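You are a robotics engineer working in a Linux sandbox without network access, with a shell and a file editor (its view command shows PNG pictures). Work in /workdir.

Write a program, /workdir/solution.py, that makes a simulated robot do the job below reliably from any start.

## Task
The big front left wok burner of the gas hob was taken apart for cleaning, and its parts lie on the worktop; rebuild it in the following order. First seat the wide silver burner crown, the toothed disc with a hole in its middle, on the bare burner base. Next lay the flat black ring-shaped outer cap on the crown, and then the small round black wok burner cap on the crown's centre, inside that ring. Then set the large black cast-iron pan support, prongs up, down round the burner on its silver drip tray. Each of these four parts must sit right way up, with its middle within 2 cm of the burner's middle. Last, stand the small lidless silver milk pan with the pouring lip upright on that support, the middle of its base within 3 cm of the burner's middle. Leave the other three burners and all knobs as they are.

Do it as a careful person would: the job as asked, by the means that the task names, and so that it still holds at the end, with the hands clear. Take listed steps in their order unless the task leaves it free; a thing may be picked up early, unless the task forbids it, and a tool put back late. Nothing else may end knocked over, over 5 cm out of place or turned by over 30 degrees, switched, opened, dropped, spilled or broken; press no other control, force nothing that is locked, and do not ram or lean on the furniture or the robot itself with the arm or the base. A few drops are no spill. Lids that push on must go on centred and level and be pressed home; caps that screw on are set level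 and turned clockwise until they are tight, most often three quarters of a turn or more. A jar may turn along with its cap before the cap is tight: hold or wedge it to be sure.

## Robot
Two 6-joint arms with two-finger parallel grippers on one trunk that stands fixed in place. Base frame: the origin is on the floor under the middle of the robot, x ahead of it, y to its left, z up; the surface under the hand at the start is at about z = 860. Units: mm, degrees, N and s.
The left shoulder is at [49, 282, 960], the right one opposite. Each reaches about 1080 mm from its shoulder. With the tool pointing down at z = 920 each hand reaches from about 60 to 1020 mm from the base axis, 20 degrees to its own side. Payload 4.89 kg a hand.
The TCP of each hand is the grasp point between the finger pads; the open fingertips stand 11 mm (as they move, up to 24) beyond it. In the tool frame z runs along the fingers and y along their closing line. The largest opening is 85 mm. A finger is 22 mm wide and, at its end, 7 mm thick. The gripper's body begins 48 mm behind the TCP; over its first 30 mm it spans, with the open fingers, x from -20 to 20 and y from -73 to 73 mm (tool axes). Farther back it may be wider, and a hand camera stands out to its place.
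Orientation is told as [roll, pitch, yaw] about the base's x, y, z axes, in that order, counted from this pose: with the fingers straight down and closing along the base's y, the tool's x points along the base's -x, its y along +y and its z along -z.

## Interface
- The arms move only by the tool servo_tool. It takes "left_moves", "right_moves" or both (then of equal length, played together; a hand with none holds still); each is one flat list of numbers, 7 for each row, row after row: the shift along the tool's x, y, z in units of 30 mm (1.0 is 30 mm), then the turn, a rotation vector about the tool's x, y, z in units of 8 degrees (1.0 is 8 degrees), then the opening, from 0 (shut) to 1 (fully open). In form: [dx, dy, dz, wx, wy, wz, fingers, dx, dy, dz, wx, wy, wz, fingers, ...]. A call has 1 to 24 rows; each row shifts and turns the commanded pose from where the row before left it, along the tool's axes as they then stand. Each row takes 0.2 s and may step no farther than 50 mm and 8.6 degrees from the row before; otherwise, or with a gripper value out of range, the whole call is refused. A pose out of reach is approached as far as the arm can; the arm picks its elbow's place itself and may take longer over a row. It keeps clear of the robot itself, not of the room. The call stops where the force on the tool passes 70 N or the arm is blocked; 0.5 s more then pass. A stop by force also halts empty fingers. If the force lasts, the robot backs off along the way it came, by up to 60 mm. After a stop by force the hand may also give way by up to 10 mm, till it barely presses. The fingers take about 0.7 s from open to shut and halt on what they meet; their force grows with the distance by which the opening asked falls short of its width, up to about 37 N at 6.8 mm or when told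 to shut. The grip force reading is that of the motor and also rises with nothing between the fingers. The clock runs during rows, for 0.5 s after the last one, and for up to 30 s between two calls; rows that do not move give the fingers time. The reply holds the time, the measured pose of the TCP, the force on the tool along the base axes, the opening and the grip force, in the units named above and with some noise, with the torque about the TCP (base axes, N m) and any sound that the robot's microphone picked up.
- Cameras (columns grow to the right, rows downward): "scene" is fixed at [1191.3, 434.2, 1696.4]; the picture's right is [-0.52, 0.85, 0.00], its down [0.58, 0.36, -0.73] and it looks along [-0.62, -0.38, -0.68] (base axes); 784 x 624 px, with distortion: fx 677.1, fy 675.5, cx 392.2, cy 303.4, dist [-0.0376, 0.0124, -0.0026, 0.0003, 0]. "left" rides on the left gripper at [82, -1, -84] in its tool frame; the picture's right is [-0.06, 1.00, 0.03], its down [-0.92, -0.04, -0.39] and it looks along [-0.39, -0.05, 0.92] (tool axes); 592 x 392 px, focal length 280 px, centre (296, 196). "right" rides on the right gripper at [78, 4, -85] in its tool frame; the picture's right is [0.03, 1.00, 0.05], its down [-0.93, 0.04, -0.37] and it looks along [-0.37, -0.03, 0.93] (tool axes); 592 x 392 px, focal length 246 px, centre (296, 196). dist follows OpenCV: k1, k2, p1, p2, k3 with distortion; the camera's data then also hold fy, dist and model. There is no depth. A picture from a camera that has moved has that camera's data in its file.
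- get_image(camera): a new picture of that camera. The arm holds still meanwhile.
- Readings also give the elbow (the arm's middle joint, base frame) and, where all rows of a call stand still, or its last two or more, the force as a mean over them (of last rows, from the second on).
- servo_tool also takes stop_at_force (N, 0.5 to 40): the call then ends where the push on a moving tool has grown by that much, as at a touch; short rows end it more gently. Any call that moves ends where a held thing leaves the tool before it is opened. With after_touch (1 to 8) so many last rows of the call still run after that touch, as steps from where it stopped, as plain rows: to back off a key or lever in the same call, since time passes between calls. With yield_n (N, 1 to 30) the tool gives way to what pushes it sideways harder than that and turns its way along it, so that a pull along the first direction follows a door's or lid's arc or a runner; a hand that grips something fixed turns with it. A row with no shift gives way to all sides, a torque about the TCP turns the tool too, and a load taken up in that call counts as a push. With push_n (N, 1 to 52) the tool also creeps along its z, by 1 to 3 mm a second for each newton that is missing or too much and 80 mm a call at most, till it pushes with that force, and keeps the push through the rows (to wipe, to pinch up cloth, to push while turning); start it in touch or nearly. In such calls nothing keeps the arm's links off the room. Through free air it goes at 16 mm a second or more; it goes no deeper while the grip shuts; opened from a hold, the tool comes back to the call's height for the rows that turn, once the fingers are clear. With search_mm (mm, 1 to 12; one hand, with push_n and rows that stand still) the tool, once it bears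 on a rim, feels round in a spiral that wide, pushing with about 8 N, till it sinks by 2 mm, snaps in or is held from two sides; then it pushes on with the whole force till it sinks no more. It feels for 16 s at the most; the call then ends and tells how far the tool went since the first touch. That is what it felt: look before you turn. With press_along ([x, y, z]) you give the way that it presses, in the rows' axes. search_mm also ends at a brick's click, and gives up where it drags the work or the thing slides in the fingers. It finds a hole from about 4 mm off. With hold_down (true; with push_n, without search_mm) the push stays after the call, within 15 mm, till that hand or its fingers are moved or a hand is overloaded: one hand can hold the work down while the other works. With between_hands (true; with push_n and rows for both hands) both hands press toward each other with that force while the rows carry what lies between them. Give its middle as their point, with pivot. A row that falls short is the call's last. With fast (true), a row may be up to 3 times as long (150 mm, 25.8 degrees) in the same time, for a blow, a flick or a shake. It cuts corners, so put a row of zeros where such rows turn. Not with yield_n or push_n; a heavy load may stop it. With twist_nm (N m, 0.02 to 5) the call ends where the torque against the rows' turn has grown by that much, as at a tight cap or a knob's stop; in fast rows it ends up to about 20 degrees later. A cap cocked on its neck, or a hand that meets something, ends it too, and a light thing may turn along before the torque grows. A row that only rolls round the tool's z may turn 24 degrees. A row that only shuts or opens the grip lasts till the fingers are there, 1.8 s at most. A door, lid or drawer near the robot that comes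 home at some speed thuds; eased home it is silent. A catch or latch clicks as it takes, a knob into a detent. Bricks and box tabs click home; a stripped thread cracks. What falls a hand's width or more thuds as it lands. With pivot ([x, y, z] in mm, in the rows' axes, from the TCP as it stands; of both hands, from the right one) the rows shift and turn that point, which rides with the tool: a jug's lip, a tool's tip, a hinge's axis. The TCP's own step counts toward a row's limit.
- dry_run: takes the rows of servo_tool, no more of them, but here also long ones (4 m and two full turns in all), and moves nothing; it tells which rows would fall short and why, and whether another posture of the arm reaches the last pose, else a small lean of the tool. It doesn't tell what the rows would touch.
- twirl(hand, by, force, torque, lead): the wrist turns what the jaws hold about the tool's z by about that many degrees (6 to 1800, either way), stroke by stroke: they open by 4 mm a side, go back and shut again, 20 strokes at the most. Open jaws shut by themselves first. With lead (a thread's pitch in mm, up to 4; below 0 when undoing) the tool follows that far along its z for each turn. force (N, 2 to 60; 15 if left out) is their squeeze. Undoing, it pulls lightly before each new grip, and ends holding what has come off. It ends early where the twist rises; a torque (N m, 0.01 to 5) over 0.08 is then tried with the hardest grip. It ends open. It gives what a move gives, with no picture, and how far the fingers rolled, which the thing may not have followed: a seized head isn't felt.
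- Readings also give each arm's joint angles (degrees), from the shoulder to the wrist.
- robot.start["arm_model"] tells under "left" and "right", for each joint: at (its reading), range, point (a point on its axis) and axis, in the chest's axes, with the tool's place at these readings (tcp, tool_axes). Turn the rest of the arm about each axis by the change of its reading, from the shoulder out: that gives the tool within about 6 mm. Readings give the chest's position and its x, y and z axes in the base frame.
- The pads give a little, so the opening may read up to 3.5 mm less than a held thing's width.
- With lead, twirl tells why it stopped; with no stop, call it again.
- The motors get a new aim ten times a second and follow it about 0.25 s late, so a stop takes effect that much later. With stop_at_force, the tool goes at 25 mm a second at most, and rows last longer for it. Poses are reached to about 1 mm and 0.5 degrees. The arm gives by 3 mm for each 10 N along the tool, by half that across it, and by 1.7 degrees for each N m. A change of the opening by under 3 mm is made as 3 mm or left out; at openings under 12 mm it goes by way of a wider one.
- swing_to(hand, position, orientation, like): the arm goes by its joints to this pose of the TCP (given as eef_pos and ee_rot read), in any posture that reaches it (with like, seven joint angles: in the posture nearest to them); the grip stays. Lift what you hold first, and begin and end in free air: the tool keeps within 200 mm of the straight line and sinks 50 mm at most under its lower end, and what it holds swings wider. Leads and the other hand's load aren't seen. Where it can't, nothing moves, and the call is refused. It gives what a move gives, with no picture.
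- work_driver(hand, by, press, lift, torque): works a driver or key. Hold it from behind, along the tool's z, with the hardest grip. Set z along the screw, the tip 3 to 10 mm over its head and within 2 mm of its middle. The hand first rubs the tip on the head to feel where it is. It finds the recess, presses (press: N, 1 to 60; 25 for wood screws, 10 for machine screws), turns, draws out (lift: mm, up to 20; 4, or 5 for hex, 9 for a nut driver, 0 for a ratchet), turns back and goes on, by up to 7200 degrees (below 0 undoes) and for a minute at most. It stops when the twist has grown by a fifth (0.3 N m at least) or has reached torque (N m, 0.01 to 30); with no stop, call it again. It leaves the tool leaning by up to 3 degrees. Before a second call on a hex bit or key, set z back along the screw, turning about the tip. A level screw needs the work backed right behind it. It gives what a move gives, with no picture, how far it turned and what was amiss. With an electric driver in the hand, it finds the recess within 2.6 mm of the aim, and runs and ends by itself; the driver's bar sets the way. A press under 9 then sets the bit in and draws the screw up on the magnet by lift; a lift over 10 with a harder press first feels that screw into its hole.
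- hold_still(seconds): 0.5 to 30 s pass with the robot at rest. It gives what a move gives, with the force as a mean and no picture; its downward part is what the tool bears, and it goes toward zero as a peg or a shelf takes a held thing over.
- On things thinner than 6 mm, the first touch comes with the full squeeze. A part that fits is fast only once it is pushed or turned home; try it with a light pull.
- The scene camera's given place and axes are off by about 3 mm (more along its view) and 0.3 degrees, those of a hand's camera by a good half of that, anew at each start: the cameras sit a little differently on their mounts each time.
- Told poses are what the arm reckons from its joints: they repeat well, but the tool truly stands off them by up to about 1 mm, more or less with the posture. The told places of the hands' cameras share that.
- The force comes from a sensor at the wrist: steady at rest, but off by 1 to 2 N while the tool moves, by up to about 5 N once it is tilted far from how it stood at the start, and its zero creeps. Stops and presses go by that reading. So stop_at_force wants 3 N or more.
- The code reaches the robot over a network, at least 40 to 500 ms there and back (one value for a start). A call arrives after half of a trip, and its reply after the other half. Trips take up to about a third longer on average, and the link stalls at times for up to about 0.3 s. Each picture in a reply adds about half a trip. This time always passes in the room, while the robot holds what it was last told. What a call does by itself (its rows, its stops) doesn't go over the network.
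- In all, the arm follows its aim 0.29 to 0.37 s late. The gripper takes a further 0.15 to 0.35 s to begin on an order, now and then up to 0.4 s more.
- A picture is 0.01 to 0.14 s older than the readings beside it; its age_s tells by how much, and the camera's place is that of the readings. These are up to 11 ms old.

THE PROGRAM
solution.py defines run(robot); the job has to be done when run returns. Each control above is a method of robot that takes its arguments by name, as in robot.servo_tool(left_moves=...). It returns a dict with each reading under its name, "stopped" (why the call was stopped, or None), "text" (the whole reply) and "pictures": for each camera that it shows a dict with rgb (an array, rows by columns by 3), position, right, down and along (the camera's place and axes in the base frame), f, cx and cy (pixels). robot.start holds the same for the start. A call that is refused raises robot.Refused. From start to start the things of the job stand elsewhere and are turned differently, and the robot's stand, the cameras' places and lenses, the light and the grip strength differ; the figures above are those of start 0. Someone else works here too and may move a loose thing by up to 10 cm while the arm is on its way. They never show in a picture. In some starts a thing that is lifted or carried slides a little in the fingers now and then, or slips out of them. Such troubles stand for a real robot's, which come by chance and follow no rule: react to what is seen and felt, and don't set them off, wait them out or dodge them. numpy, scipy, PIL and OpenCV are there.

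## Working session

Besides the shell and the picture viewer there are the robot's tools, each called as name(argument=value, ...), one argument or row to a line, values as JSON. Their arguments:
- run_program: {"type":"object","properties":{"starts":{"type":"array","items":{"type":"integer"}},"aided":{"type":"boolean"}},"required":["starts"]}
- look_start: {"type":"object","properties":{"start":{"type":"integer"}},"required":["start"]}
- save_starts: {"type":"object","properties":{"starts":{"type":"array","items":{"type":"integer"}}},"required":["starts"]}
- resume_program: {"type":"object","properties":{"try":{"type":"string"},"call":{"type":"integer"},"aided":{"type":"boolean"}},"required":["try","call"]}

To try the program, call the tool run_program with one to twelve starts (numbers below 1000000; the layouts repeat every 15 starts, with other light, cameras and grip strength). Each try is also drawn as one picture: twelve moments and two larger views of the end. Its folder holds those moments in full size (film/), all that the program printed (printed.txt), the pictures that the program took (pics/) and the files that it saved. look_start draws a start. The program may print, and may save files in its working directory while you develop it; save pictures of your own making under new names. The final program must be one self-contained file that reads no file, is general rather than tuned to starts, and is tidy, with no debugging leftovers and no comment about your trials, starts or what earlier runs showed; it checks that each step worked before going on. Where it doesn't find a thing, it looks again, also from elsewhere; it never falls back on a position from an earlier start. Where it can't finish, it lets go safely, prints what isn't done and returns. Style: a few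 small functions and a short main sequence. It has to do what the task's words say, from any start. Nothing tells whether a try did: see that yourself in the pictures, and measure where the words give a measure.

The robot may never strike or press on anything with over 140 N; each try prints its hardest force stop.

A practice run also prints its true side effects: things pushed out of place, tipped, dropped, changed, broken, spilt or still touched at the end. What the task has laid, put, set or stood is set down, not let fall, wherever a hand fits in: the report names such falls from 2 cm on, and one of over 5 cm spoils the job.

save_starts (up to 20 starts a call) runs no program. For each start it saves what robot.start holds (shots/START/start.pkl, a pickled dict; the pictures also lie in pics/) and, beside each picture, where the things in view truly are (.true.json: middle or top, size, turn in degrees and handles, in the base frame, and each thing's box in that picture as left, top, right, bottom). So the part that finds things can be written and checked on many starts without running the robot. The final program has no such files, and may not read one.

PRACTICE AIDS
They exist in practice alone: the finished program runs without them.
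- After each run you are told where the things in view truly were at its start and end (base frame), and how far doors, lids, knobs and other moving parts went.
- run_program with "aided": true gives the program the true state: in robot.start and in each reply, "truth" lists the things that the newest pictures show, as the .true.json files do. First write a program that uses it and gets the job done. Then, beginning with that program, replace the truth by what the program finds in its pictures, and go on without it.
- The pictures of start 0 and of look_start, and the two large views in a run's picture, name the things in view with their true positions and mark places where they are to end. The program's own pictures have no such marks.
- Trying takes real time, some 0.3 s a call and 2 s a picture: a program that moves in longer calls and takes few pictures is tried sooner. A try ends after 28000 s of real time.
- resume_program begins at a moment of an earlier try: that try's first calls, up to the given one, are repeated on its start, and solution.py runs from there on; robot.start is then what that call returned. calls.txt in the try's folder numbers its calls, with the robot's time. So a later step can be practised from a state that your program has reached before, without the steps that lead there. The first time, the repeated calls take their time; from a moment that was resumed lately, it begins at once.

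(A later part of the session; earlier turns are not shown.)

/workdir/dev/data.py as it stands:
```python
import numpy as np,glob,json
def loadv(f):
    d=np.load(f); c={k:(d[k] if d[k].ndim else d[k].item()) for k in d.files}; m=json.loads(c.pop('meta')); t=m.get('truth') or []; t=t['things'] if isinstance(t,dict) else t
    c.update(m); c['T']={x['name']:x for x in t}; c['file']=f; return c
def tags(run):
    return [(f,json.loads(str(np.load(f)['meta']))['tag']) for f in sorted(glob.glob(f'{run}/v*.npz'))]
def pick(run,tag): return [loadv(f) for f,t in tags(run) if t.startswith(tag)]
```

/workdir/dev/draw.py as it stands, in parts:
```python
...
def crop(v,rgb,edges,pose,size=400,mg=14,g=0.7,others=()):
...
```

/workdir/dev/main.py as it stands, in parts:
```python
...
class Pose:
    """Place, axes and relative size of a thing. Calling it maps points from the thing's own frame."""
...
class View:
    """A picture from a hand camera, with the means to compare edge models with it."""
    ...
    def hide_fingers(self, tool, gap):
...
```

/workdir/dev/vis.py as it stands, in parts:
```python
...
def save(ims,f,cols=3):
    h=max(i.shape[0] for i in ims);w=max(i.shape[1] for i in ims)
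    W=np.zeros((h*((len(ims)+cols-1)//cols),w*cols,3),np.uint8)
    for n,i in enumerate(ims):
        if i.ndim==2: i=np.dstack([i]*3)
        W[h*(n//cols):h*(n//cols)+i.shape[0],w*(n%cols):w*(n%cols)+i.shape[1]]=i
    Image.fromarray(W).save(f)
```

run_program(
  starts=[21,23,24,25,26,27,28,29,31,32],
  aided=true,
)

```text
start 21: the program ran to its end; ended at 395 s after 200 calls; force stops 0; side effects: none; picture: runs/010_start21/film.png
truly, at the start (base frame, mm): wok burner crown middle [511.0, 187.0, 878.0], turned -76.0 degrees; wok burner base top [882.0, 271.0, 934.0], turned -85.0 degrees; ring-shaped outer burner cap middle [518.0, -19.0, 866.0], turned 172.0 degrees; wok burner head top [511.0, 187.0, 883.0], turned -76.0 degrees; wok burner cap middle [500.0, -150.0, 868.0], turned -53.0 degrees; large pan support middle [492.0, 485.0, 891.0], turned 90.0 degrees; wok burner drip tray top [882.0, 271.0, 922.0], turned -85.0 degrees; milk pan middle [658.0, -273.0, 913.0], turned -83.0 degrees; wok burner top [492.0, 485.0, 919.0], turned 91.0 degrees; battery middle [745.0, 520.0, 894.0], turned -106.0 degrees; battery middle [822.0, 530.0, 894.0], turned -127.0 degrees; battery drawer middle [795.0, 276.0, 880.0], slid to 0.0 (shut 0.0, open 82.0); back right burner knob middle [816.0, -20.0, 943.0], turned to 0.0 degrees (shut 0.0, open 180.0); back left burner knob middle [811.0, 41.0, 943.0], turned to 0.0 degrees (shut 0.0, open 180.0); back right burner knob top middle [816.0, -20.0, 930.0], slid to -0.0 (shut 0.0, open 3.0); back left burner knob top middle [811.0, 41.0, 930.0], slid to -0.0 (shut 0.0, open 3.0)
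truly, at the end (base frame, mm): wok burner crown middle [883.0, 272.0, 948.0], turned -65.0 degrees; ring-shaped outer burner cap middle [884.0, 272.0, 953.0], turned -178.0 degrees; wok burner head top [883.0, 272.0, 953.0], turned -65.0 degrees; large pan support middle [885.0, 271.0, 949.0], turned 115.0 degrees; milk pan middle [845.0, 208.0, 1026.0], turned -120.0 degrees; wok burner top [885.0, 271.0, 977.0], turned 116.0 degrees; measuring jug middle [590.0, -764.0, 936.0], turned -27.0 degrees; sponge middle [470.0, 797.0, 880.0]
truly, parts that move: battery drawer slides from 0 (shut) to 82 (open) mm: 0 at the start, 0 to 0 on the way, 0 at the end; back right burner knob turns from 0 (shut) to 180 (open) degrees: 0 at the start, 0 to 0 on the way, 0 at the end; back left burner knob turns from 0 (shut) to 180 (open) degrees: 0 at the start, 0 to 0 on the way, 0 at the end; back right burner knob top slides from 0 (shut) to 3 (open) mm: -0 at the start, -0 to -0 on the way, -0 at the end; back left burner knob top slides from 0 (shut) to 3 (open) mm: -0 at the start, -0 to -0 on the way, -0 at the end; small burner knob turns from 0 (shut) to 180 (open) degrees: 0 at the start, 0 to 0 on the way, 0 at the end; wok burner knob turns from 0 (shut) to 180 (open) degrees: 0 at the start, 0 to 0 on the way, 0 at the end; small burner knob top slides from 0 (shut) to 3 (open) mm: -0 at the start, -0 to -0 on the way, -0 at the end
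end 394.5 s, 51 pictures

start 23: the program ran to its end; ended at 495 s after 281 calls; force stops 0; side effects: wok burner cap was let fall 3 cm into its place; picture: runs/010_start23/film.png
truly, at the start (base frame, mm): wok burner crown middle [464.0, 201.0, 874.0], turned 84.0 degrees; wok burner base top [884.0, 131.0, 930.0], turned -91.0 degrees; ring-shaped outer burner cap middle [616.0, 9.0, 862.0], turned 44.0 degrees; wok burner head top [464.0, 201.0, 880.0], turned 84.0 degrees; wok burner cap middle [654.0, -257.0, 865.0], turned 120.0 degrees; large pan support middle [547.0, 402.0, 888.0], turned 81.0 degrees; wok burner drip tray top [884.0, 131.0, 918.0], turned -91.0 degrees; milk pan middle [578.0, -489.0, 909.0], turned -74.0 degrees; wok burner top [547.0, 402.0, 915.0], turned 82.0 degrees; small burner knob middle [789.0, -213.0, 939.0], turned to 0.0 degrees (shut 0.0, open 180.0); back right burner knob middle [790.0, -152.0, 939.0], turned to 0.0 degrees (shut 0.0, open 180.0); small burner knob top middle [789.0, -213.0, 926.0], slid to -0.0 (shut 0.0, open 3.0); back right burner knob top middle [790.0, -152.0, 926.0], slid to -0.0 (shut 0.0, open 3.0); back left burner knob middle [791.0, -91.0, 939.0], turned to 0.0 degrees (shut 0.0, open 180.0); back left burner knob top middle [791.0, -91.0, 926.0], slid to -0.0 (shut 0.0, open 3.0); battery middle [779.0, 319.0, 891.0], turned -140.0 degrees
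truly, at the end (base frame, mm): wok burner crown middle [884.0, 132.0, 944.0], turned 149.0 degrees; wok burner base top [884.0, 131.0, 930.0], turned -91.0 degrees; ring-shaped outer burner cap middle [884.0, 131.0, 950.0], turned 6.0 degrees; wok burner head top [884.0, 132.0, 950.0], turned 149.0 degrees; large pan support middle [884.0, 129.0, 946.0], turned 65.0 degrees; wok burner drip tray top [884.0, 131.0, 918.0], turned -91.0 degrees; milk pan middle [868.0, 55.0, 1023.0], turned -100.0 degrees; wok burner top [884.0, 129.0, 973.0], turned 66.0 degrees; sponge middle [533.0, 598.0, 876.0]; measuring jug middle [488.0, -806.0, 933.0], turned -91.0 degrees
truly, parts that move: small burner knob turns from 0 (shut) to 180 (open) degrees: 0 at the start, 0 to 0 on the way, 0 at the end; back right burner knob turns from 0 (shut) to 180 (open) degrees: 0 at the start, 0 to 0 on the way, 0 at the end; small burner knob top slides from 0 (shut) to 3 (open) mm: -0 at the start, -0 to -0 on the way, -0 at the end; back right burner knob top slides from 0 (shut) to 3 (open) mm: -0 at the start, -0 to -0 on the way, -0 at the end; back left burner knob turns from 0 (shut) to 180 (open) degrees: 0 at the start, 0 to 0 on the way, 0 at the end; back left burner knob top slides from 0 (shut) to 3 (open) mm: -0 at the start, -0 to -0 on the way, -0 at the end; wok burner knob turns from 0 (shut) to 180 (open) degrees: 0 at the start, 0 to 0 on the way, 0 at the end; battery drawer slides from 0 (shut) to 82 (open) mm: 0 at the start, 0 to 0 on the way, 0 at the end
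end 494.5 s, 81 pictures

start 24: the program ran to its end; ended at 516 s after 280 calls; force stops 0; side effects: none; picture: runs/010_start24/film.png
truly, at the start (base frame, mm): wok burner crown middle [574.0, 144.0, 865.0], turned -1.0 degrees; wok burner base top [904.0, 201.0, 920.0], turned -88.0 degrees; ring-shaped outer burner cap middle [635.0, -60.0, 852.0], turned -64.0 degrees; wok burner head top [574.0, 144.0, 870.0], turned -1.0 degrees; wok burner cap middle [501.0, -354.0, 855.0], turned -69.0 degrees; large pan support middle [507.0, 423.0, 878.0], turned 128.0 degrees; wok burner drip tray top [904.0, 201.0, 908.0], turned -88.0 degrees; milk pan middle [685.0, -491.0, 900.0], turned -75.0 degrees; wok burner top [507.0, 423.0, 906.0], turned 129.0 degrees; battery middle [784.0, 432.0, 881.0], turned -69.0 degrees; battery drawer middle [818.0, 210.0, 867.0], slid to 0.0 (shut 0.0, open 82.0); wok burner knob middle [821.0, 36.0, 929.0], turned to 0.0 degrees (shut 0.0, open 180.0); battery middle [832.0, 466.0, 881.0], turned -41.0 degrees; wok burner knob top middle [821.0, 36.0, 916.0], slid to -0.0 (shut 0.0, open 3.0); small burner knob middle [828.0, -147.0, 929.0], turned to 0.0 degrees (shut 0.0, open 180.0); small burner knob top middle [828.0, -147.0, 916.0], slid to -0.0 (shut 0.0, open 3.0)
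truly, at the end (base frame, mm): wok burner crown middle [905.0, 201.0, 935.0], turned 59.0 degrees; ring-shaped outer burner cap middle [905.0, 200.0, 940.0], turned -104.0 degrees; wok burner head top [905.0, 201.0, 940.0], turned 59.0 degrees; large pan support middle [904.0, 200.0, 936.0], turned 155.0 degrees; milk pan middle [876.0, 130.0, 1013.0], turned -110.0 degrees; wok burner top [904.0, 200.0, 964.0], turned 156.0 degrees; measuring jug middle [552.0, -715.0, 923.0], turned -142.0 degrees; sponge middle [513.0, 745.0, 867.0]
truly, parts that move: battery drawer slides from 0 (shut) to 82 (open) mm: 0 at the start, 0 to 0 on the way, 0 at the end; wok burner knob turns from 0 (shut) to 180 (open) degrees: 0 at the start, 0 to 0 on the way, 0 at the end; wok burner knob top slides from 0 (shut) to 3 (open) mm: -0 at the start, -0 to -0 on the way, -0 at the end; small burner knob turns from 0 (shut) to 180 (open) degrees: 0 at the start, 0 to 0 on the way, 0 at the end; small burner knob top slides from 0 (shut) to 3 (open) mm: -0 at the start, -0 to -0 on the way, -0 at the end; back right burner knob turns from 0 (shut) to 180 (open) degrees: 0 at the start, 0 to 0 on the way, 0 at the end; back right burner knob top slides from 0 (shut) to 3 (open) mm: -0 at the start, -0 to -0 on the way, -0 at the end; back left burner knob turns from 0 (shut) to 180 (open) degrees: 0 at the start, 0 to 0 on the way, 0 at the end
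end 515.4 s, 72 pictures

start 25: the program ran to its end; ended at 604 s after 281 calls; force stops 0; side effects: none; picture: runs/010_start25/film.png
truly, at the start (base frame, mm): wok burner crown middle [577.0, 17.0, 879.0], turned 112.0 degrees; wok burner base top [909.0, 54.0, 935.0], turned -95.0 degrees; ring-shaped outer burner cap middle [584.0, -138.0, 867.0], turned 96.0 degrees; wok burner head top [577.0, 17.0, 885.0], turned 112.0 degrees; wok burner cap middle [469.0, -322.0, 869.0], turned -156.0 degrees; large pan support middle [658.0, 369.0, 893.0], turned -10.0 degrees; wok burner drip tray top [909.0, 54.0, 923.0], turned -95.0 degrees; milk pan middle [597.0, -529.0, 914.0], turned -80.0 degrees; wok burner top [658.0, 369.0, 920.0], turned -9.0 degrees; battery middle [827.0, 274.0, 896.0], turned -133.0 degrees; small burner knob middle [787.0, -281.0, 944.0], turned to 0.0 degrees (shut 0.0, open 180.0); back right burner knob middle [793.0, -221.0, 944.0], turned to 0.0 degrees (shut 0.0, open 180.0); small burner knob top middle [787.0, -281.0, 931.0], slid to -0.0 (shut 0.0, open 3.0); battery drawer middle [824.0, 74.0, 881.0], slid to 0.0 (shut 0.0, open 82.0); back right burner knob top middle [793.0, -221.0, 931.0], slid to -0.0 (shut 0.0, open 3.0); back left burner knob middle [798.0, -160.0, 944.0], turned to 0.0 degrees (shut 0.0, open 180.0)
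truly, at the end (base frame, mm): wok burner crown middle [910.0, 53.0, 949.0], turned 134.0 degrees; wok burner base top [909.0, 54.0, 935.0], turned -95.0 degrees; ring-shaped outer burner cap middle [909.0, 53.0, 954.0], turned 134.0 degrees; wok burner head top [910.0, 53.0, 955.0], turned 134.0 degrees; wok burner cap middle [909.0, 53.0, 959.0], turned -112.0 degrees; large pan support middle [910.0, 55.0, 951.0], turned -135.0 degrees; wok burner drip tray top [909.0, 54.0, 923.0], turned -95.0 degrees; milk pan middle [893.0, -17.0, 1028.0], turned -99.0 degrees; wok burner top [910.0, 55.0, 978.0], turned -134.0 degrees; sponge middle [643.0, 600.0, 881.0]
truly, parts that move: small burner knob turns from 0 (shut) to 180 (open) degrees: 0 at the start, 0 to 0 on the way, 0 at the end; back right burner knob turns from 0 (shut) to 180 (open) degrees: 0 at the start, 0 to 0 on the way, 0 at the end; small burner knob top slides from 0 (shut) to 3 (open) mm: -0 at the start, -0 to -0 on the way, -0 at the end; battery drawer slides from 0 (shut) to 82 (open) mm: 0 at the start, 0 to 0 on the way, 0 at the end; back right burner knob top slides from 0 (shut) to 3 (open) mm: -0 at the start, -0 to -0 on the way, -0 at the end; back left burner knob turns from 0 (shut) to 180 (open) degrees: 0 at the start, 0 to 0 on the way, 0 at the end; back left burner knob top slides from 0 (shut) to 3 (open) mm: -0 at the start, -0 to -0 on the way, -0 at the end; wok burner knob turns from 0 (shut) to 180 (open) degrees: 0 at the start, 0 to 0 on the way, 0 at the end
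end 604.0 s, 79 pictures

start 26: the program ran to its end; ended at 402 s after 226 calls; force stops 0; side effects: none; picture: runs/010_start26/film.png
truly, at the start (base frame, mm): wok burner crown middle [602.0, 171.0, 869.0], turned 128.0 degrees; wok burner base top [875.0, 212.0, 925.0], turned -87.0 degrees; ring-shaped outer burner cap middle [496.0, -46.0, 857.0], turned 67.0 degrees; wok burner head top [602.0, 171.0, 874.0], turned 128.0 degrees; wok burner cap middle [542.0, -241.0, 859.0], turned -121.0 degrees; large pan support middle [554.0, 439.0, 882.0], turned -113.0 degrees; wok burner drip tray top [875.0, 212.0, 913.0], turned -87.0 degrees; milk pan middle [557.0, -472.0, 904.0], turned -105.0 degrees; wok burner top [554.0, 439.0, 910.0], turned -112.0 degrees; small burner knob middle [803.0, -137.0, 933.0], turned to 0.0 degrees (shut 0.0, open 180.0); small burner knob top middle [803.0, -137.0, 921.0], slid to -0.0 (shut 0.0, open 3.0); back right burner knob middle [800.0, -76.0, 933.0], turned to 0.0 degrees (shut 0.0, open 180.0); back right burner knob top middle [800.0, -76.0, 921.0], slid to -0.0 (shut 0.0, open 3.0); back left burner knob middle [796.0, -15.0, 933.0], turned to 0.0 degrees (shut 0.0, open 180.0); back left burner knob top middle [796.0, -15.0, 921.0], slid to -0.0 (shut 0.0, open 3.0); wok burner knob middle [793.0, 45.0, 933.0], turned to 0.0 degrees (shut 0.0, open 180.0)
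truly, at the end (base frame, mm): wok burner crown middle [875.0, 211.0, 939.0], turned 142.0 degrees; wok burner base top [875.0, 212.0, 925.0], turned -87.0 degrees; ring-shaped outer burner cap middle [875.0, 211.0, 944.0], turned 107.0 degrees; wok burner head top [875.0, 211.0, 944.0], turned 142.0 degrees; large pan support middle [876.0, 212.0, 940.0], turned -125.0 degrees; milk pan middle [847.0, 142.0, 1017.0], turned -110.0 degrees; wok burner top [876.0, 212.0, 968.0], turned -124.0 degrees; sponge middle [457.0, 749.0, 871.0]; measuring jug middle [595.0, -774.0, 927.0], turned -72.0 degrees
truly, parts that move: small burner knob turns from 0 (shut) to 180 (open) degrees: 0 at the start, 0 to 0 on the way, 0 at the end; small burner knob top slides from 0 (shut) to 3 (open) mm: -0 at the start, -0 to -0 on the way, -0 at the end; back right burner knob turns from 0 (shut) to 180 (open) degrees: 0 at the start, 0 to 0 on the way, 0 at the end; back right burner knob top slides from 0 (shut) to 3 (open) mm: -0 at the start, -0 to -0 on the way, -0 at the end; back left burner knob turns from 0 (shut) to 180 (open) degrees: 0 at the start, 0 to 0 on the way, 0 at the end; back left burner knob top slides from 0 (shut) to 3 (open) mm: -0 at the start, -0 to -0 on the way, -0 at the end; wok burner knob turns from 0 (shut) to 180 (open) degrees: 0 at the start, 0 to 0 on the way, 0 at the end; battery drawer slides from 0 (shut) to 82 (open) mm: 0 at the start, 0 to 0 on the way, 0 at the end
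end 402.1 s, 57 pictures

start 27: the program ran to its end; ended at 346 s after 177 calls; force stops 0; side effects: none; picture: runs/010_start27/film.png
truly, at the start (base frame, mm): wok burner crown middle [536.0, 142.0, 871.0], turned 0.0 degrees; wok burner base top [935.0, 166.0, 926.0], turned -93.0 degrees; ring-shaped outer burner cap middle [638.0, -19.0, 858.0], turned -87.0 degrees; wok burner head top [536.0, 142.0, 876.0], turned 0.0 degrees; wok burner cap middle [553.0, -152.0, 861.0], turned 62.0 degrees; large pan support middle [598.0, 350.0, 884.0], turned 161.0 degrees; wok burner drip tray top [935.0, 166.0, 914.0], turned -93.0 degrees; milk pan middle [552.0, -410.0, 906.0], turned -85.0 degrees; wok burner top [598.0, 350.0, 912.0], turned 162.0 degrees; back right burner knob middle [832.0, -114.0, 935.0], turned to 0.0 degrees (shut 0.0, open 180.0); small burner knob middle [829.0, -175.0, 935.0], turned to 0.0 degrees (shut 0.0, open 180.0); back right burner knob top middle [832.0, -114.0, 922.0], slid to -0.0 (shut 0.0, open 3.0); small burner knob top middle [829.0, -175.0, 922.0], slid to -0.0 (shut 0.0, open 3.0); back left burner knob middle [835.0, -53.0, 935.0], turned to 0.0 degrees (shut 0.0, open 180.0); back left burner knob top middle [835.0, -53.0, 922.0], slid to -0.0 (shut 0.0, open 3.0); wok burner knob middle [838.0, 8.0, 935.0], turned to 0.0 degrees (shut 0.0, open 180.0)
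truly, at the end (base frame, mm): wok burner crown middle [935.0, 167.0, 941.0], turned 29.0 degrees; wok burner base top [935.0, 166.0, 926.0], turned -93.0 degrees; ring-shaped outer burner cap middle [934.0, 167.0, 946.0], turned 5.0 degrees; wok burner head top [935.0, 167.0, 946.0], turned 29.0 degrees; large pan support middle [937.0, 165.0, 942.0], turned -144.0 degrees; milk pan middle [897.0, 104.0, 1019.0], turned -120.0 degrees; wok burner top [937.0, 165.0, 970.0], turned -143.0 degrees; measuring jug middle [505.0, -784.0, 929.0], turned -98.0 degrees; sponge middle [594.0, 709.0, 873.0]
truly, parts that move: back right burner knob turns from 0 (shut) to 180 (open) degrees: 0 at the start, 0 to 0 on the way, 0 at the end; small burner knob turns from 0 (shut) to 180 (open) degrees: 0 at the start, 0 to 0 on the way, 0 at the end; back right burner knob top slides from 0 (shut) to 3 (open) mm: -0 at the start, -0 to -0 on the way, -0 at the end; small burner knob top slides from 0 (shut) to 3 (open) mm: -0 at the start, -0 to -0 on the way, -0 at the end; back left burner knob turns from 0 (shut) to 180 (open) degrees: 0 at the start, 0 to 0 on the way, 0 at the end; back left burner knob top slides from 0 (shut) to 3 (open) mm: -0 at the start, -0 to -0 on the way, -0 at the end; wok burner knob turns from 0 (shut) to 180 (open) degrees: 0 at the start, 0 to 0 on the way, 0 at the end; battery drawer slides from 0 (shut) to 82 (open) mm: 0 at the start, 0 to 0 on the way, 0 at the end
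end 345.4 s, 43 pictures

start 28: the program ran to its end; ended at 294 s after 157 calls; force stops 0; side effects: none; picture: runs/010_start28/film.png
truly, at the start (base frame, mm): wok burner crown middle [629.0, 145.0, 864.0], turned 176.0 degrees; wok burner base top [909.0, 206.0, 920.0], turned -86.0 degrees; ring-shaped outer burner cap middle [650.0, -151.0, 852.0], turned -9.0 degrees; wok burner head top [629.0, 145.0, 870.0], turned 176.0 degrees; wok burner cap middle [500.0, -275.0, 854.0], turned -154.0 degrees; large pan support middle [582.0, 404.0, 878.0], turned 72.0 degrees; wok burner drip tray top [909.0, 206.0, 908.0], turned -86.0 degrees; milk pan middle [559.0, -506.0, 899.0], turned -86.0 degrees; wok burner top [582.0, 404.0, 905.0], turned 73.0 degrees; battery drawer middle [822.0, 212.0, 866.0], slid to 0.0 (shut 0.0, open 82.0); battery middle [777.0, 471.0, 881.0], turned -46.0 degrees
truly, at the end (base frame, mm): wok burner crown middle [908.0, 205.0, 934.0], turned -112.0 degrees; wok burner base top [909.0, 206.0, 920.0], turned -86.0 degrees; ring-shaped outer burner cap middle [908.0, 206.0, 940.0], turned 49.0 degrees; wok burner head top [908.0, 205.0, 940.0], turned -112.0 degrees; large pan support middle [909.0, 206.0, 936.0], turned 75.0 degrees; milk pan middle [868.0, 143.0, 1013.0], turned -120.0 degrees; wok burner top [909.0, 206.0, 963.0], turned 76.0 degrees; sponge middle [484.0, 649.0, 866.0]; measuring jug middle [609.0, -783.0, 922.0], turned -119.0 degrees
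truly, parts that move: battery drawer slides from 0 (shut) to 82 (open) mm: 0 at the start, 0 to 0 on the way, 0 at the end; small burner knob turns from 0 (shut) to 180 (open) degrees: 0 at the start, 0 to 0 on the way, 0 at the end; back right burner knob turns from 0 (shut) to 180 (open) degrees: 0 at the start, 0 to 0 on the way, 0 at the end; small burner knob top slides from 0 (shut) to 3 (open) mm: -0 at the start, -0 to -0 on the way, -0 at the end; back right burner knob top slides from 0 (shut) to 3 (open) mm: -0 at the start, -0 to -0 on the way, -0 at the end; back left burner knob turns from 0 (shut) to 180 (open) degrees: 0 at the start, 0 to 0 on the way, -0 at the end; back left burner knob top slides from 0 (shut) to 3 (open) mm: -0 at the start, -0 to -0 on the way, -0 at the end; wok burner knob turns from 0 (shut) to 180 (open) degrees: 0 at the start, 0 to 0 on the way, 0 at the end
end 293.6 s, 39 pictures

start 29: the program ran to its end; ended at 409 s after 186 calls; force stops 0; side effects: none; picture: runs/010_start29/film.png
truly, at the start (base frame, mm): wok burner crown middle [541.0, 119.0, 882.0], turned -130.0 degrees; wok burner base top [848.0, 219.0, 937.0], turned -84.0 degrees; ring-shaped outer burner cap middle [595.0, -33.0, 869.0], turned 96.0 degrees; wok burner head top [541.0, 119.0, 887.0], turned -130.0 degrees; wok burner cap middle [673.0, -260.0, 872.0], turned -5.0 degrees; large pan support middle [476.0, 413.0, 895.0], turned 135.0 degrees; wok burner drip tray top [848.0, 219.0, 925.0], turned -84.0 degrees; milk pan middle [523.0, -441.0, 917.0], turned -95.0 degrees; wok burner top [476.0, 413.0, 923.0], turned 136.0 degrees; battery middle [746.0, 508.0, 898.0], turned -54.0 degrees; battery middle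 [781.0, 442.0, 898.0], turned -66.0 degrees; battery drawer middle [761.0, 222.0, 884.0], slid to 0.0 (shut 0.0, open 82.0); sponge middle [442.0, 631.0, 884.0]; wok burner knob middle [774.0, 48.0, 946.0], turned to 0.0 degrees (shut 0.0, open 180.0); wok burner knob top middle [774.0, 48.0, 933.0], slid to -0.0 (shut 0.0, open 3.0)
truly, at the end (base frame, mm): wok burner crown middle [848.0, 219.0, 952.0], turned -125.0 degrees; ring-shaped outer burner cap middle [847.0, 219.0, 957.0], turned 135.0 degrees; wok burner head top [848.0, 219.0, 957.0], turned -125.0 degrees; large pan support middle [849.0, 218.0, 953.0], turned 145.0 degrees; milk pan middle [838.0, 145.0, 1030.0], turned -100.0 degrees; wok burner top [849.0, 218.0, 981.0], turned 146.0 degrees; sponge middle [442.0, 631.0, 884.0]; measuring jug middle [584.0, -818.0, 940.0], turned -60.0 degrees
truly, parts that move: battery drawer slides from 0 (shut) to 82 (open) mm: 0 at the start, 0 to 0 on the way, 0 at the end; wok burner knob turns from 0 (shut) to 180 (open) degrees: 0 at the start, 0 to 0 on the way, 0 at the end; wok burner knob top slides from 0 (shut) to 3 (open) mm: -0 at the start, -0 to -0 on the way, -0 at the end; small burner knob turns from 0 (shut) to 180 (open) degrees: 0 at the start, 0 to 0 on the way, 0 at the end; back right burner knob turns from 0 (shut) to 180 (open) degrees: 0 at the start, 0 to 0 on the way, 0 at the end; small burner knob top slides from 0 (shut) to 3 (open) mm: -0 at the start, -0 to -0 on the way, -0 at the end; back right burner knob top slides from 0 (shut) to 3 (open) mm: -0 at the start, -0 to -0 on the way, -0 at the end; back left burner knob turns from 0 (shut) to 180 (open) degrees: 0 at the start, 0 to 0 on the way, 0 at the end
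end 409.0 s, 45 pictures

start 31: the program ran to its end; ended at 371 s after 197 calls; force stops 0; side effects: none; picture: runs/010_start31/film.png
truly, at the start (base frame, mm): wok burner crown middle [517.0, 194.0, 877.0], turned -91.0 degrees; wok burner base top [877.0, 282.0, 933.0], turned -84.0 degrees; ring-shaped outer burner cap middle [492.0, -33.0, 865.0], turned 78.0 degrees; wok burner head top [517.0, 194.0, 882.0], turned -91.0 degrees; wok burner cap middle [522.0, -175.0, 867.0], turned -102.0 degrees; large pan support middle [482.0, 418.0, 890.0], turned -152.0 degrees; wok burner drip tray top [877.0, 282.0, 921.0], turned -84.0 degrees; milk pan middle [667.0, -387.0, 912.0], turned -79.0 degrees; wok burner top [482.0, 418.0, 918.0], turned -151.0 degrees; battery drawer middle [790.0, 286.0, 879.0], slid to 0.0 (shut 0.0, open 82.0); wok burner knob middle [804.0, 112.0, 941.0], turned to 0.0 degrees (shut 0.0, open 180.0); battery middle [771.0, 457.0, 893.0], turned -99.0 degrees; wok burner knob top middle [804.0, 112.0, 929.0], slid to -0.0 (shut 0.0, open 3.0); back left burner knob middle [810.0, 51.0, 941.0], turned to 0.0 degrees (shut 0.0, open 180.0); back left burner knob top middle [810.0, 51.0, 929.0], slid to -0.0 (shut 0.0, open 3.0); small burner knob middle [822.0, -70.0, 941.0], turned to 0.0 degrees (shut 0.0, open 180.0)
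truly, at the end (base frame, mm): wok burner crown middle [876.0, 283.0, 947.0], turned -81.0 degrees; wok burner base top [877.0, 282.0, 933.0], turned -84.0 degrees; ring-shaped outer burner cap middle [876.0, 283.0, 952.0], turned 92.0 degrees; wok burner head top [876.0, 283.0, 952.0], turned -81.0 degrees; large pan support middle [879.0, 283.0, 948.0], turned -165.0 degrees; wok burner drip tray top [877.0, 282.0, 921.0], turned -84.0 degrees; milk pan middle [839.0, 222.0, 1025.0], turned -120.0 degrees; wok burner top [879.0, 283.0, 976.0], turned -164.0 degrees; measuring jug middle [575.0, -631.0, 935.0], turned -126.0 degrees; sponge middle [410.0, 760.0, 879.0]
truly, parts that move: battery drawer slides from 0 (shut) to 82 (open) mm: 0 at the start, 0 to 0 on the way, 0 at the end; wok burner knob turns from 0 (shut) to 180 (open) degrees: 0 at the start, 0 to 0 on the way, 0 at the end; wok burner knob top slides from 0 (shut) to 3 (open) mm: -0 at the start, -0 to -0 on the way, -0 at the end; back left burner knob turns from 0 (shut) to 180 (open) degrees: 0 at the start, 0 to 0 on the way, 0 at the end; back left burner knob top slides from 0 (shut) to 3 (open) mm: -0 at the start, -0 to -0 on the way, -0 at the end; small burner knob turns from 0 (shut) to 180 (open) degrees: 0 at the start, 0 to 0 on the way, 0 at the end; small burner knob top slides from 0 (shut) to 3 (open) mm: -0 at the start, -0 to -0 on the way, -0 at the end; back right burner knob turns from 0 (shut) to 180 (open) degrees: 0 at the start, 0 to 0 on the way, 0 at the end
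end 370.5 s, 47 pictures

start 32: the program ran to its end; ended at 420 s after 230 calls; force stops 0; side effects: none; picture: runs/010_start32/film.png
truly, at the start (base frame, mm): wok burner crown middle [623.0, 165.0, 867.0], turned 161.0 degrees; wok burner base top [881.0, 134.0, 923.0], turned -90.0 degrees; ring-shaped outer burner cap middle [522.0, -94.0, 855.0], turned 91.0 degrees; wok burner head top [623.0, 165.0, 872.0], turned 161.0 degrees; wok burner cap middle [641.0, -218.0, 857.0], turned -85.0 degrees; large pan support middle [494.0, 380.0, 880.0], turned -178.0 degrees; wok burner drip tray top [881.0, 134.0, 911.0], turned -90.0 degrees; milk pan middle [601.0, -557.0, 902.0], turned -98.0 degrees; wok burner top [494.0, 380.0, 908.0], turned -177.0 degrees; battery middle [799.0, 410.0, 883.0], turned -40.0 degrees; battery middle [844.0, 332.0, 883.0], turned -74.0 degrees; battery drawer middle [794.0, 145.0, 869.0], slid to 0.0 (shut 0.0, open 82.0); sponge middle [505.0, 670.0, 869.0]; back right burner knob middle [793.0, -151.0, 932.0], turned to 0.0 degrees (shut 0.0, open 180.0)
truly, at the end (base frame, mm): wok burner crown middle [880.0, 134.0, 937.0], turned -146.0 degrees; wok burner base top [881.0, 134.0, 923.0], turned -90.0 degrees; ring-shaped outer burner cap middle [880.0, 135.0, 942.0], turned -158.0 degrees; wok burner head top [880.0, 134.0, 942.0], turned -146.0 degrees; large pan support middle [880.0, 134.0, 938.0], turned -56.0 degrees; milk pan middle [865.0, 61.0, 1015.0], turned -100.0 degrees; wok burner top [880.0, 134.0, 966.0], turned -55.0 degrees; sponge middle [505.0, 670.0, 869.0]; measuring jug middle [471.0, -805.0, 925.0], turned -128.0 degrees
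truly, parts that move: battery drawer slides from 0 (shut) to 82 (open) mm: 0 at the start, 0 to 0 on the way, 0 at the end; back right burner knob turns from 0 (shut) to 180 (open) degrees: 0 at the start, 0 to 0 on the way, 0 at the end; small burner knob turns from 0 (shut) to 180 (open) degrees: 0 at the start, 0 to 0 on the way, 0 at the end; back left burner knob turns from 0 (shut) to 180 (open) degrees: 0 at the start, 0 to 0 on the way, 0 at the end; back right burner knob top slides from 0 (shut) to 3 (open) mm: -0 at the start, -0 to -0 on the way, -0 at the end; small burner knob top slides from 0 (shut) to 3 (open) mm: -0 at the start, -0 to -0 on the way, -0 at the end; back left burner knob top slides from 0 (shut) to 3 (open) mm: -0 at the start, -0 to -0 on the way, -0 at the end; wok burner knob turns from 0 (shut) to 180 (open) degrees: 0 at the start, 0 to 0 on the way, 0 at the end
end 419.9 s, 57 pictures
```

```bash
cd /workdir && cp dev/main.py dev/main_v1.py && cat > dev/dig.py <<'E'
import sys,glob,re,numpy as np
num=lambda s:[float(x) for x in re.findall(r'-?\d+\.?\d*',s)]
for f in sorted(glob.glob(f'/workdir/runs/{sys.argv[1]}*/log.txt')):
    out=[]; holding=False
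    for l in open(f):
        t=l[6:].strip()
        if t.startswith('measure'):
            sh=re.search(r'sh (\S+)',t)[1]
            if ' None ' in t.split('|')[0]: out.append('MISS(%s %s)'%(t.split()[1],sh))
            else:
                if float(sh)<0.65: out.append('low(%s %s)'%(t.split()[1],sh))
                b=re.findall(r'\[(.*?)\]',t)
                if len(b)>1:
                    e=np.subtract(num(b[0]),num(b[1]))
                    if abs(e).max()>2: out.append('err(%s %s)'%(t.split()[1],e.round(1)))
        elif t.startswith('plan'): out.append('P'+('R' if 'right' in t else '' if 'left' in t else 'NONE')+('' if 'lean 0' in t or 'lean 38' in t or 'lean' not in t else 'l'+re.search(r'lean (\d+)',t)[1])); holding=False
        elif t.startswith('take'): holding='True' in t; holding or out.append('notake')
        elif t.startswith('pre'):
            v=num(t[t.index('['):])
            if v[3]<0.62 or np.linalg.norm(v[:3])>2.2: out.append('pre(%s %.1f %.2f)'%(t.split()[1],np.linalg.norm(v[:3]),v[3]))
        elif t.startswith('slow') and holding: out.append('%.1f'%(num(t[t.index('['):])[2]-6))
        elif t.startswith('held'):
            if 'None' in t.split('|')[0]: out.append('HELDMISS(%s)'%t.split()[1])
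            else:
                b=re.findall(r'\[(.*?)\]',t)
                if np.linalg.norm(num(b[1]))>3 or np.linalg.norm(num(b[2]))>3: out.append('slid(%.0f,%.0f°)'%(np.linalg.norm(num(b[1])),np.linalg.norm(num(b[2]))))
                if len(b)>3:
                    e=np.subtract(num(b[0]),num(b[3]))
                    if abs(e).max()>2: out.append('herr(%s %s)'%(t.split()[1],e.round(1)))
        elif 'left the tool' in t: out.append('SLIP')
        elif t.startswith('SEATED'): out.append(t.split()[1]+' |')
        elif t.startswith('NOT'): out.append('NOT('+t[t.index('['):]+')')
    print(f.split('/')[-2][4:],' '.join(out))
E
python dev/dig.py 010
```

```text
start21 P slid(3,1°) 1.0 crown | P notake P 0.6 ring | P 2.6 1.8 centre | P 1.8 pan | err(v45 [ 2.1 -0.8  0.5]) PR 2.3 1.4 milk |
start23 P -0.4 crown | P 0.0 ring | Pl10 2.1 2.9 2.8 3.1 3.2 3.2 3.3 slid(3,0°) 6.7 slid(4,4°) 4.5 NOT([0.4 1.3 2.4] tilt 2.8) Pl10 SLIP MISS(v44 0.22) MISS(v53 0.26) MISS(v55 0.30) MISS(v64 0.30) MISS(v66 0.20) centre | P 0.2 pan | PR 0.6 milk |
start24 P 5.3 1.7 crown | P pre(v19 2.8 0.89) notake P 0.5 ring | Pl5 pre(v35 2.7 0.96) 2.8 2.6 2.7 4.7 4.7 3.0 4.7 4.3 4.8 NOT([-0.8 -1.2  4. ] tilt 5.8) Pl10 2.7 2.0 centre | P 0.5 pan | MISS(v58 0.36) err(v67 [ 2.3 -0.2 -0.3]) PR herr(v70 [ 0.1 -1.3  2.4]) 1.6 err(v71 [ 1.3 -3.2 -1.2]) milk |
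start25 Pl15 notake Pl15 0.8 crown | Pl8 0.1 ring | Pl15 1.6 centre | P SLIP P slid(5,1°) 0.8 pan | PR SLIP err(v64 [3.4 0.3 2.5]) PR SLIP err(v74 [ 3.3 -0.2  2.9]) PR 1.0 milk |
start26 P notake P 1.1 crown | P 0.8 ring | P 2.2 2.3 5.1 4.8 2.4 4.9 5.3 2.4 2.1 centre | P 1.5 pan | err(v52 [ 0.8 -2.4 -0.5]) PR 0.9 milk |
start27 Pl10 -0.6 crown | P slid(3,2°) -0.2 ring | Pl15 2.2 4.6 1.8 centre | P HELDMISS(v33) 3.7 2.1 1.8 pan | PR herr(v41 [-1.  -0.3  2.2]) 0.2 milk |
start28 P -0.7 crown | P -0.4 ring | P pre(v24 2.3 0.90) 1.1 centre | P 0.8 pan | PR slid(6,2°) herr(v37 [-0.6 -3.2 -2.6]) -1.9 milk |
start29 P 0.7 crown | P 0.2 ring | Pl10 5.3 4.7 1.5 centre | P HELDMISS(v33) 3.6 2.1 1.1 pan | PR herr(v41 [-1.2 -2.7  1.5]) 2.5 herr(v42 [-0.5 -0.1  3. ]) 2.5 1.6 milk |
start31 err(v8 [-0.3  0.8 -2.2]) P 2.0 crown | err(v16 [ 0.   0.3 -2.3]) P 1.2 ring | P 4.8 4.9 5.0 2.5 5.1 2.8 2.8 5.5 2.6 centre | P 1.9 pan | PR 0.2 milk |
start32 P 0.1 crown | P 0.1 ring | Pl5 slid(5,8°) herr(v25 [ 2.8  0.  -1.3]) 2.0 2.3 2.5 3.5 2.3 2.6 3.4 2.4 2.6 centre | P SLIP P -0.4 pan | PR 0.7 milk |
```

```bash
cd /workdir && f(){ grep -v "the force on the tool" | sed 's/ size [0-9.]*//; s/  */ /g' | cut -c1-170; }; sed -n '/measure.*centre cap/,/SEATED centre cap.*tilt 0/p' runs/010_start23/log.txt | f | sed -n '1,8p;19,48p'; for s in 21 24 25 26; do echo == $s; grep -B4 "take False" runs/010_start$s/log.txt | sed 's/  */ /g' | cut -c1-150; done
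```

```text
 138 measure v22 centre cap [ 653.6 -256.2 859.4] tilt 0.6 yaw 0 sh 0.96 | TRUE [ 654. -257. 860.5] tilt 0 yaw 120.0
 138 plan centre cap ('left', 'sides -135 -70 lean 10 twist 90') goal [882.7 130.3 949.1]
 142 SHORT [1.8 0.3 2. ]
 148 SHORT [-2. 0.5 -2.8]
 149 pre v24 [-0.6 -1.2 0. ] 0.94
 157 slow end - aim [ 0.3 -0.6 -1.2] F [0.5 0.2 0.6]
 159 take True gap 60.0 N 37.4 off [-0.7 -2. -0.3]
 170 held v25 [882.6 129.2 975.8] tilt 2.7 yaw -70 slid [-0. -0.2 -1. ] [ 0.6 -2.2 -0.1] sh 0.89 0.89 0.88 0.86 | TRUE [883. 130. 976.5] tilt 1 yaw -175.0
 209 slow end - aim [-0.5 -0.1 9.2] F [ 0.2 -0.1 1.4]
 211 held v31 [882.4 131.1 963.1] tilt 0.2 yaw -70 slid [ 0.6 0. -0.1] [ 0.1 0.1 -0. ] sh 0.89 0.89 0.82 0.83 | TRUE [882. 131. 964.5] tilt 1 yaw -171.0
 216 slow end - aim [ 0.4 -0.7 9.3] F [ 0.2 -0.1 1.3]
 217 held v32 [881.7 129.7 960.2] tilt 0.3 yaw -70 slid [ 0.5 -0.1 3. ] [-0.3 0. 0. ] sh 0.85 0.81 0.79 0.84 | TRUE [882. 130. 960.5] tilt 1 yaw -169.0
 222 slow end - aim [ 0.2 0.4 12.7] F [ 0.4 -0.4 0.6]
 224 held v33 [882.1 128.7 962.7] tilt 3.9 yaw -70 slid [ 2. -0.3 2.9] [-0.6 3.9 0.1] sh 0.49 0.85 0.88 0.74 | TRUE [883. 129. 962.5] tilt 5 yaw -170.0
 229 slow end - aim [-0.2 0.6 10.5] F [ 0.8 -0.9 1.3]
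 236 measure v34 centre cap [883.1 131.6 951.6] tilt 2.8 yaw -70 sh 0.78 | TRUE [884. 131. 952.5] tilt 5 yaw -169.0
 236 NOT SEATED centre cap [0.4 1.3 2.4] tilt 2.8
 236 plan centre cap ('left', 'sides -70 -70 lean 10 twist 90') goal [882.7 130.3 949.1]
 240 pre v36 [-0.8 -0.9 1.5] 0.78
 248 slow end - aim [ 0.4 -0.5 0. ] F [ 0.1 -0.1 0.9]
 250 take True gap 59.2 N 37.3 off [-0.7 -1.6 0.7]
 253 stop row 2 (left hand): the held thing left the tool; the commanded p [ 880.4 130. 1008.6] F [0.3 0.1 0.2] gap 41.2
 283 sighted v37 centre cap [ 910. -142. 946.] [ 907. -146. 950.] [822. -67. 855.] [815. -72. 853.] [884. 130. 949.]
 292 SHORT [ 1.6 -2. -1. ]
 294 measure v44 centre cap None sh 0.22 | TRUE [884. 132. 950.5] tilt 0 yaw -169.0
 298 SHORT [-0.9 1.9 1.9]
 317 sighted v46 centre cap [ 908. -140. 948.] [ 907. -145. 950.] [823. -73. 845.] [815. -75. 853.] [ 774. -199. 952.]
 327 SHORT [-2.2 0.1 -4.6]
 328 measure v53 centre cap None sh 0.26 | TRUE [884. 132. 950.5] tilt 0 yaw -169.0
 334 measure v55 centre cap None sh 0.30 | TRUE [884. 132. 950.5] tilt 0 yaw -169.0
 346 SHORT [-0.9 0.6 -2.5]
 356 sighted v57 centre cap [ 909. -142. 948.] [ 908. -146. 950.] [812. -67. 848.] [ 816. -216. 848.] [881. 134. 954.]
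 365 SHORT [-1.8 -0.2 -2.1]
 367 measure v64 centre cap None sh 0.30 | TRUE [884. 132. 950.5] tilt 0 yaw -169.0
 370 measure v66 centre cap None sh 0.20 | TRUE [884. 132. 950.5] tilt 0 yaw -169.0
 379 SHORT [-1.1 0.6 -4.1]
 382 measure v68 centre cap [884. 131.9 949.8] tilt 0.6 yaw -0 sh 0.82 | TRUE [884. 132. 950.5] tilt 0 yaw -169.0
 382 SEATED centre cap [1.3 1.7 0.7] tilt 0.6
== 21
 96 plan ring cap ('left', 'sides -120 -110 lean 0 twist 90') goal [883.2 271.8 949.5]
 106 pre v18 [ 0.1 -0.5 0.1] 0.81
 114 stop row 11 (left hand): the force on the tool changed by as much as [495.1 -60. 885.8] F [0.3 0.4 0.7] gap 42.4
 114 slow end - aim [ 0.4 -0.2 3.1] F [0.3 0.4 0.7]
 117 take False gap 0.0 N 34.3 off [ 0.5 -0.7 0.2]
== 24
 106 plan ring cap ('left', 'sides 60 110 lean 0 twist -90') goal [904.7 199.4 935.3]
 117 pre v19 [-0.7 -2.5 -1.1] 0.89
 125 stop row 9 (left hand): the force on the tool changed by as much as w [659.5 -21.5 876.5] F [ 0. -0.3 1.1] gap 42.4
 125 slow end - aim [-0. -0.7 7.7] F [ 0. -0.3 1.1]
 128 take False gap 0.0 N 73.7 off [-0.9 -3.3 4.9]
== 25
 46 sighted v1 milk pan [ 586. -452. 854.] [ 589. -450. 872.] [921. 38. 861.] [ 880. -222. 898.]
 46 plan crown ('left', 'sides 72 90 lean 15 twist -90') goal [908.2 54.6 934.9]
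 58 pre v12 [-0.2 -0.4 0.5] 0.92
 63 stop row 6 (left hand): the force on the tool changed by as much as w [584.9 52.4 909. ] F [-1.7 0.3 0.4] gap 58.3
 63 take False gap 58.3 N 0.1 off [ 0.2 -1.1 15.6]
== 26
 37 plan crown ('left', 'sides 87 90 lean 0 twist -90') goal [875. 212.2 923.3]
 47 pre v12 [ 0. 0.4 -0.2] 0.93
 54 stop row 5 (left hand): the force on the tool changed by as much as w [604.1 207. 890.7] F [-0.1 0.1 -0.1] gap 58.2
 54 slow end - aim [ 0.2 -0.5 6.4] F [-0.1 0.1 -0.1]
 55 take False gap 58.2 N 0.2 off [-0.3 -0.4 10.1]
```

```bash
cd /workdir && cat > dev/bias.py <<'E'
import sys,glob,re,numpy as np,collections
np.set_printoptions(precision=2,suppress=True)
num=lambda s:[float(x) for x in re.findall(r'-?\d+\.?\d*',s)]
D=collections.defaultdict(list)
for f in sorted(glob.glob(f'/workdir/runs/{sys.argv[1]}*/log.txt')):
    for l in open(f):
        t=l[6:].strip(); b=re.findall(r'\[(.*?)\]',t)
        if t.startswith('measure') and len(b)>1:
            name=' '.join(t.split('[')[0].split()[2:]); p=num(b[0])
            D[name,'high' if p[2]>890 else 'low'].append([*np.subtract(p,num(b[1])),float(re.search(r'tilt (\S+)',t)[1]),100*float(re.search(r'size (\S+)',t)[1])-100,float(re.search(r'sh (\S+)',t)[1])])
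        if t.startswith('held') and len(b)>3: D[name,'held'].append([*np.subtract(num(b[0]),num(b[3])),num(b[1])[2]])
for k,v in D.items(): print(k,len(v),np.median(v,0),np.std(v,0))
E
python dev/bias.py 010; grep -h -A4 "held v33 None" runs/010_start2[79]/log.txt | grep -v "the force" | sed 's/  */ /g' | cut -c1-190
```

```text
('burner base', 'high') 10 [-0.45  0.25 -0.85  0.45  0.05  0.87] [0.67 0.67 0.83 0.13 0.27 0.04]
('crown', 'low') 12 [ 0.3   0.35 -0.4   0.4   0.3   0.91] [0.49 0.7  0.46 0.11 0.19 0.02]
('crown', 'held') 11 [ 0.5  0.2 -0.8 -0.2] [0.38 0.65 0.41 0.57]
('crown', 'high') 10 [0.   0.3  0.05 0.3  0.   0.76] [0.57 0.73 0.57 0.42 0.   0.04]
('ring cap', 'low') 12 [ 0.05 -0.15 -0.45  0.4  -0.05  0.96] [0.51 0.78 0.65 0.22 0.29 0.03]
('ring cap', 'held') 10 [-0.55  0.   -0.5   0.45] [0.56 0.32 0.44 0.96]
('ring cap', 'high') 10 [-0.05  0.1  -0.5   0.4   0.    0.79] [0.46 0.56 0.46 0.11 0.   0.03]
('centre cap', 'low') 10 [-0.25  0.55 -0.55  0.55  0.2   0.96] [0.6  0.6  0.49 0.39 0.23 0.03]
('centre cap', 'held') 57 [ 0.4  0.1 -0.5  0.1] [0.68 0.75 0.68 0.7 ]
('centre cap', 'high') 12 [-0.05  0.25 -0.2   0.8   0.    0.81] [0.4  0.9  0.8  1.5  0.08 0.05]
('pan support', 'low') 12 [-0.05  0.2   0.05  0.3  -0.1   0.85] [0.64 0.62 0.46 0.12 0.19 0.03]
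('pan support', 'held') 12 [-0.3  -0.05  0.75  0.1 ] [0.66 0.59 0.42 1.71]
('pan support', 'high') 10 [-0.25 -0.05  0.3   0.25  0.    0.73] [0.68 0.74 0.43 0.08 0.   0.06]
('milk pan', 'low') 12 [ 1.45 -0.3   0.    0.75 -0.25  0.77] [1.03 0.94 1.26 1.14 0.27 0.07]
('milk pan', 'held') 13 [-0.7 -1.1  1.3  0.2] [0.44 0.92 1.28 1.25]
('milk pan', 'high') 10 [ 0.55 -1.    0.05  0.4   0.    0.81] [0.76 0.95 0.44 0.22 0.   0.04]
 245 held v33 None slid None None sh 0.38 0.40 0.31 0.38 | TRUE [932. 166. 963.2] tilt 3 yaw -145.0
 250 SHORT [ 1.1 -0.1 2.9]
 253 slow end - aim [-0.5 -0.1 9.7] F [ 0.4 -0.3 -4. ]
 255 held v34 [932.1 166.9 922.5] tilt 1.6 yaw 170 size 0.997 slid [0.5 0.8 1.4] [-0.2 0.3 0.3] sh 0.56 0.56 0.43 0.40 | TRUE [933. 167. 921.2] tilt 1 yaw -145.0
--
 280 held v33 None slid None None sh 0.37 0.27 0.35 0.32 | TRUE [847. 221. 971.2] tilt 4 yaw 145.0
 289 slow end - aim [0.6 0.1 9.6] F [-0.1 -0.5 -3.3]
 291 held v34 [846.8 220.4 933. ] tilt 2.0 yaw 100 size 0.998 slid [0.3 0.9 2.7] [-0.9 0. -0.1] sh 0.63 0.63 0.40 0.62 | TRUE [847. 220. 932.2] tilt 2 yaw 145.0
```

```bash
cd /workdir/dev && cat > case.py <<'E'
import json,glob,numpy as np,main as m
from data import loadv
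P={p.name:p for p in m.PARTS+(m.BASE,)}
def view(run,n):
    c=loadv(f'{run}/v{n:03d}.npz'); v=m.View(c); v.eye=c['eye']; v.hide_fingers(m.Pose(c['tcp'],c['axes']),c['gap']); v.c=c; return v
def pose(x): return x and m.Pose(x[0],np.array(x[1]),x[2])
def cases(pat,kind):
    for f in sorted(glob.glob(f'/workdir/runs/{pat}/cases.jsonl')):
        for l in open(f):
            c=json.loads(l)
            if c['kind']==kind:
                c['run']=f[:-12]; c['P']=P[c['part']]
                for k in ('guess','result','tool','held'):
                    if k in c: c[k]=pose(c[k])
                yield c
E
python - <<'E'
from case import *; from draw import crop; from vis import save
from PIL import Image
ims=[]
for c in cases('010_start2[79]','held'):
    if c['views'][0] in (33,):
        v=view(c['run'],c['views'][0]); ims.append(crop(v,v.c['rgb'],c['P'].edges,c['tool']@c['held'],size=600,g=0.5)[:420])
Image.fromarray(np.hstack(ims)).save('/tmp/h.png')
E
```

```text
(no output)
```

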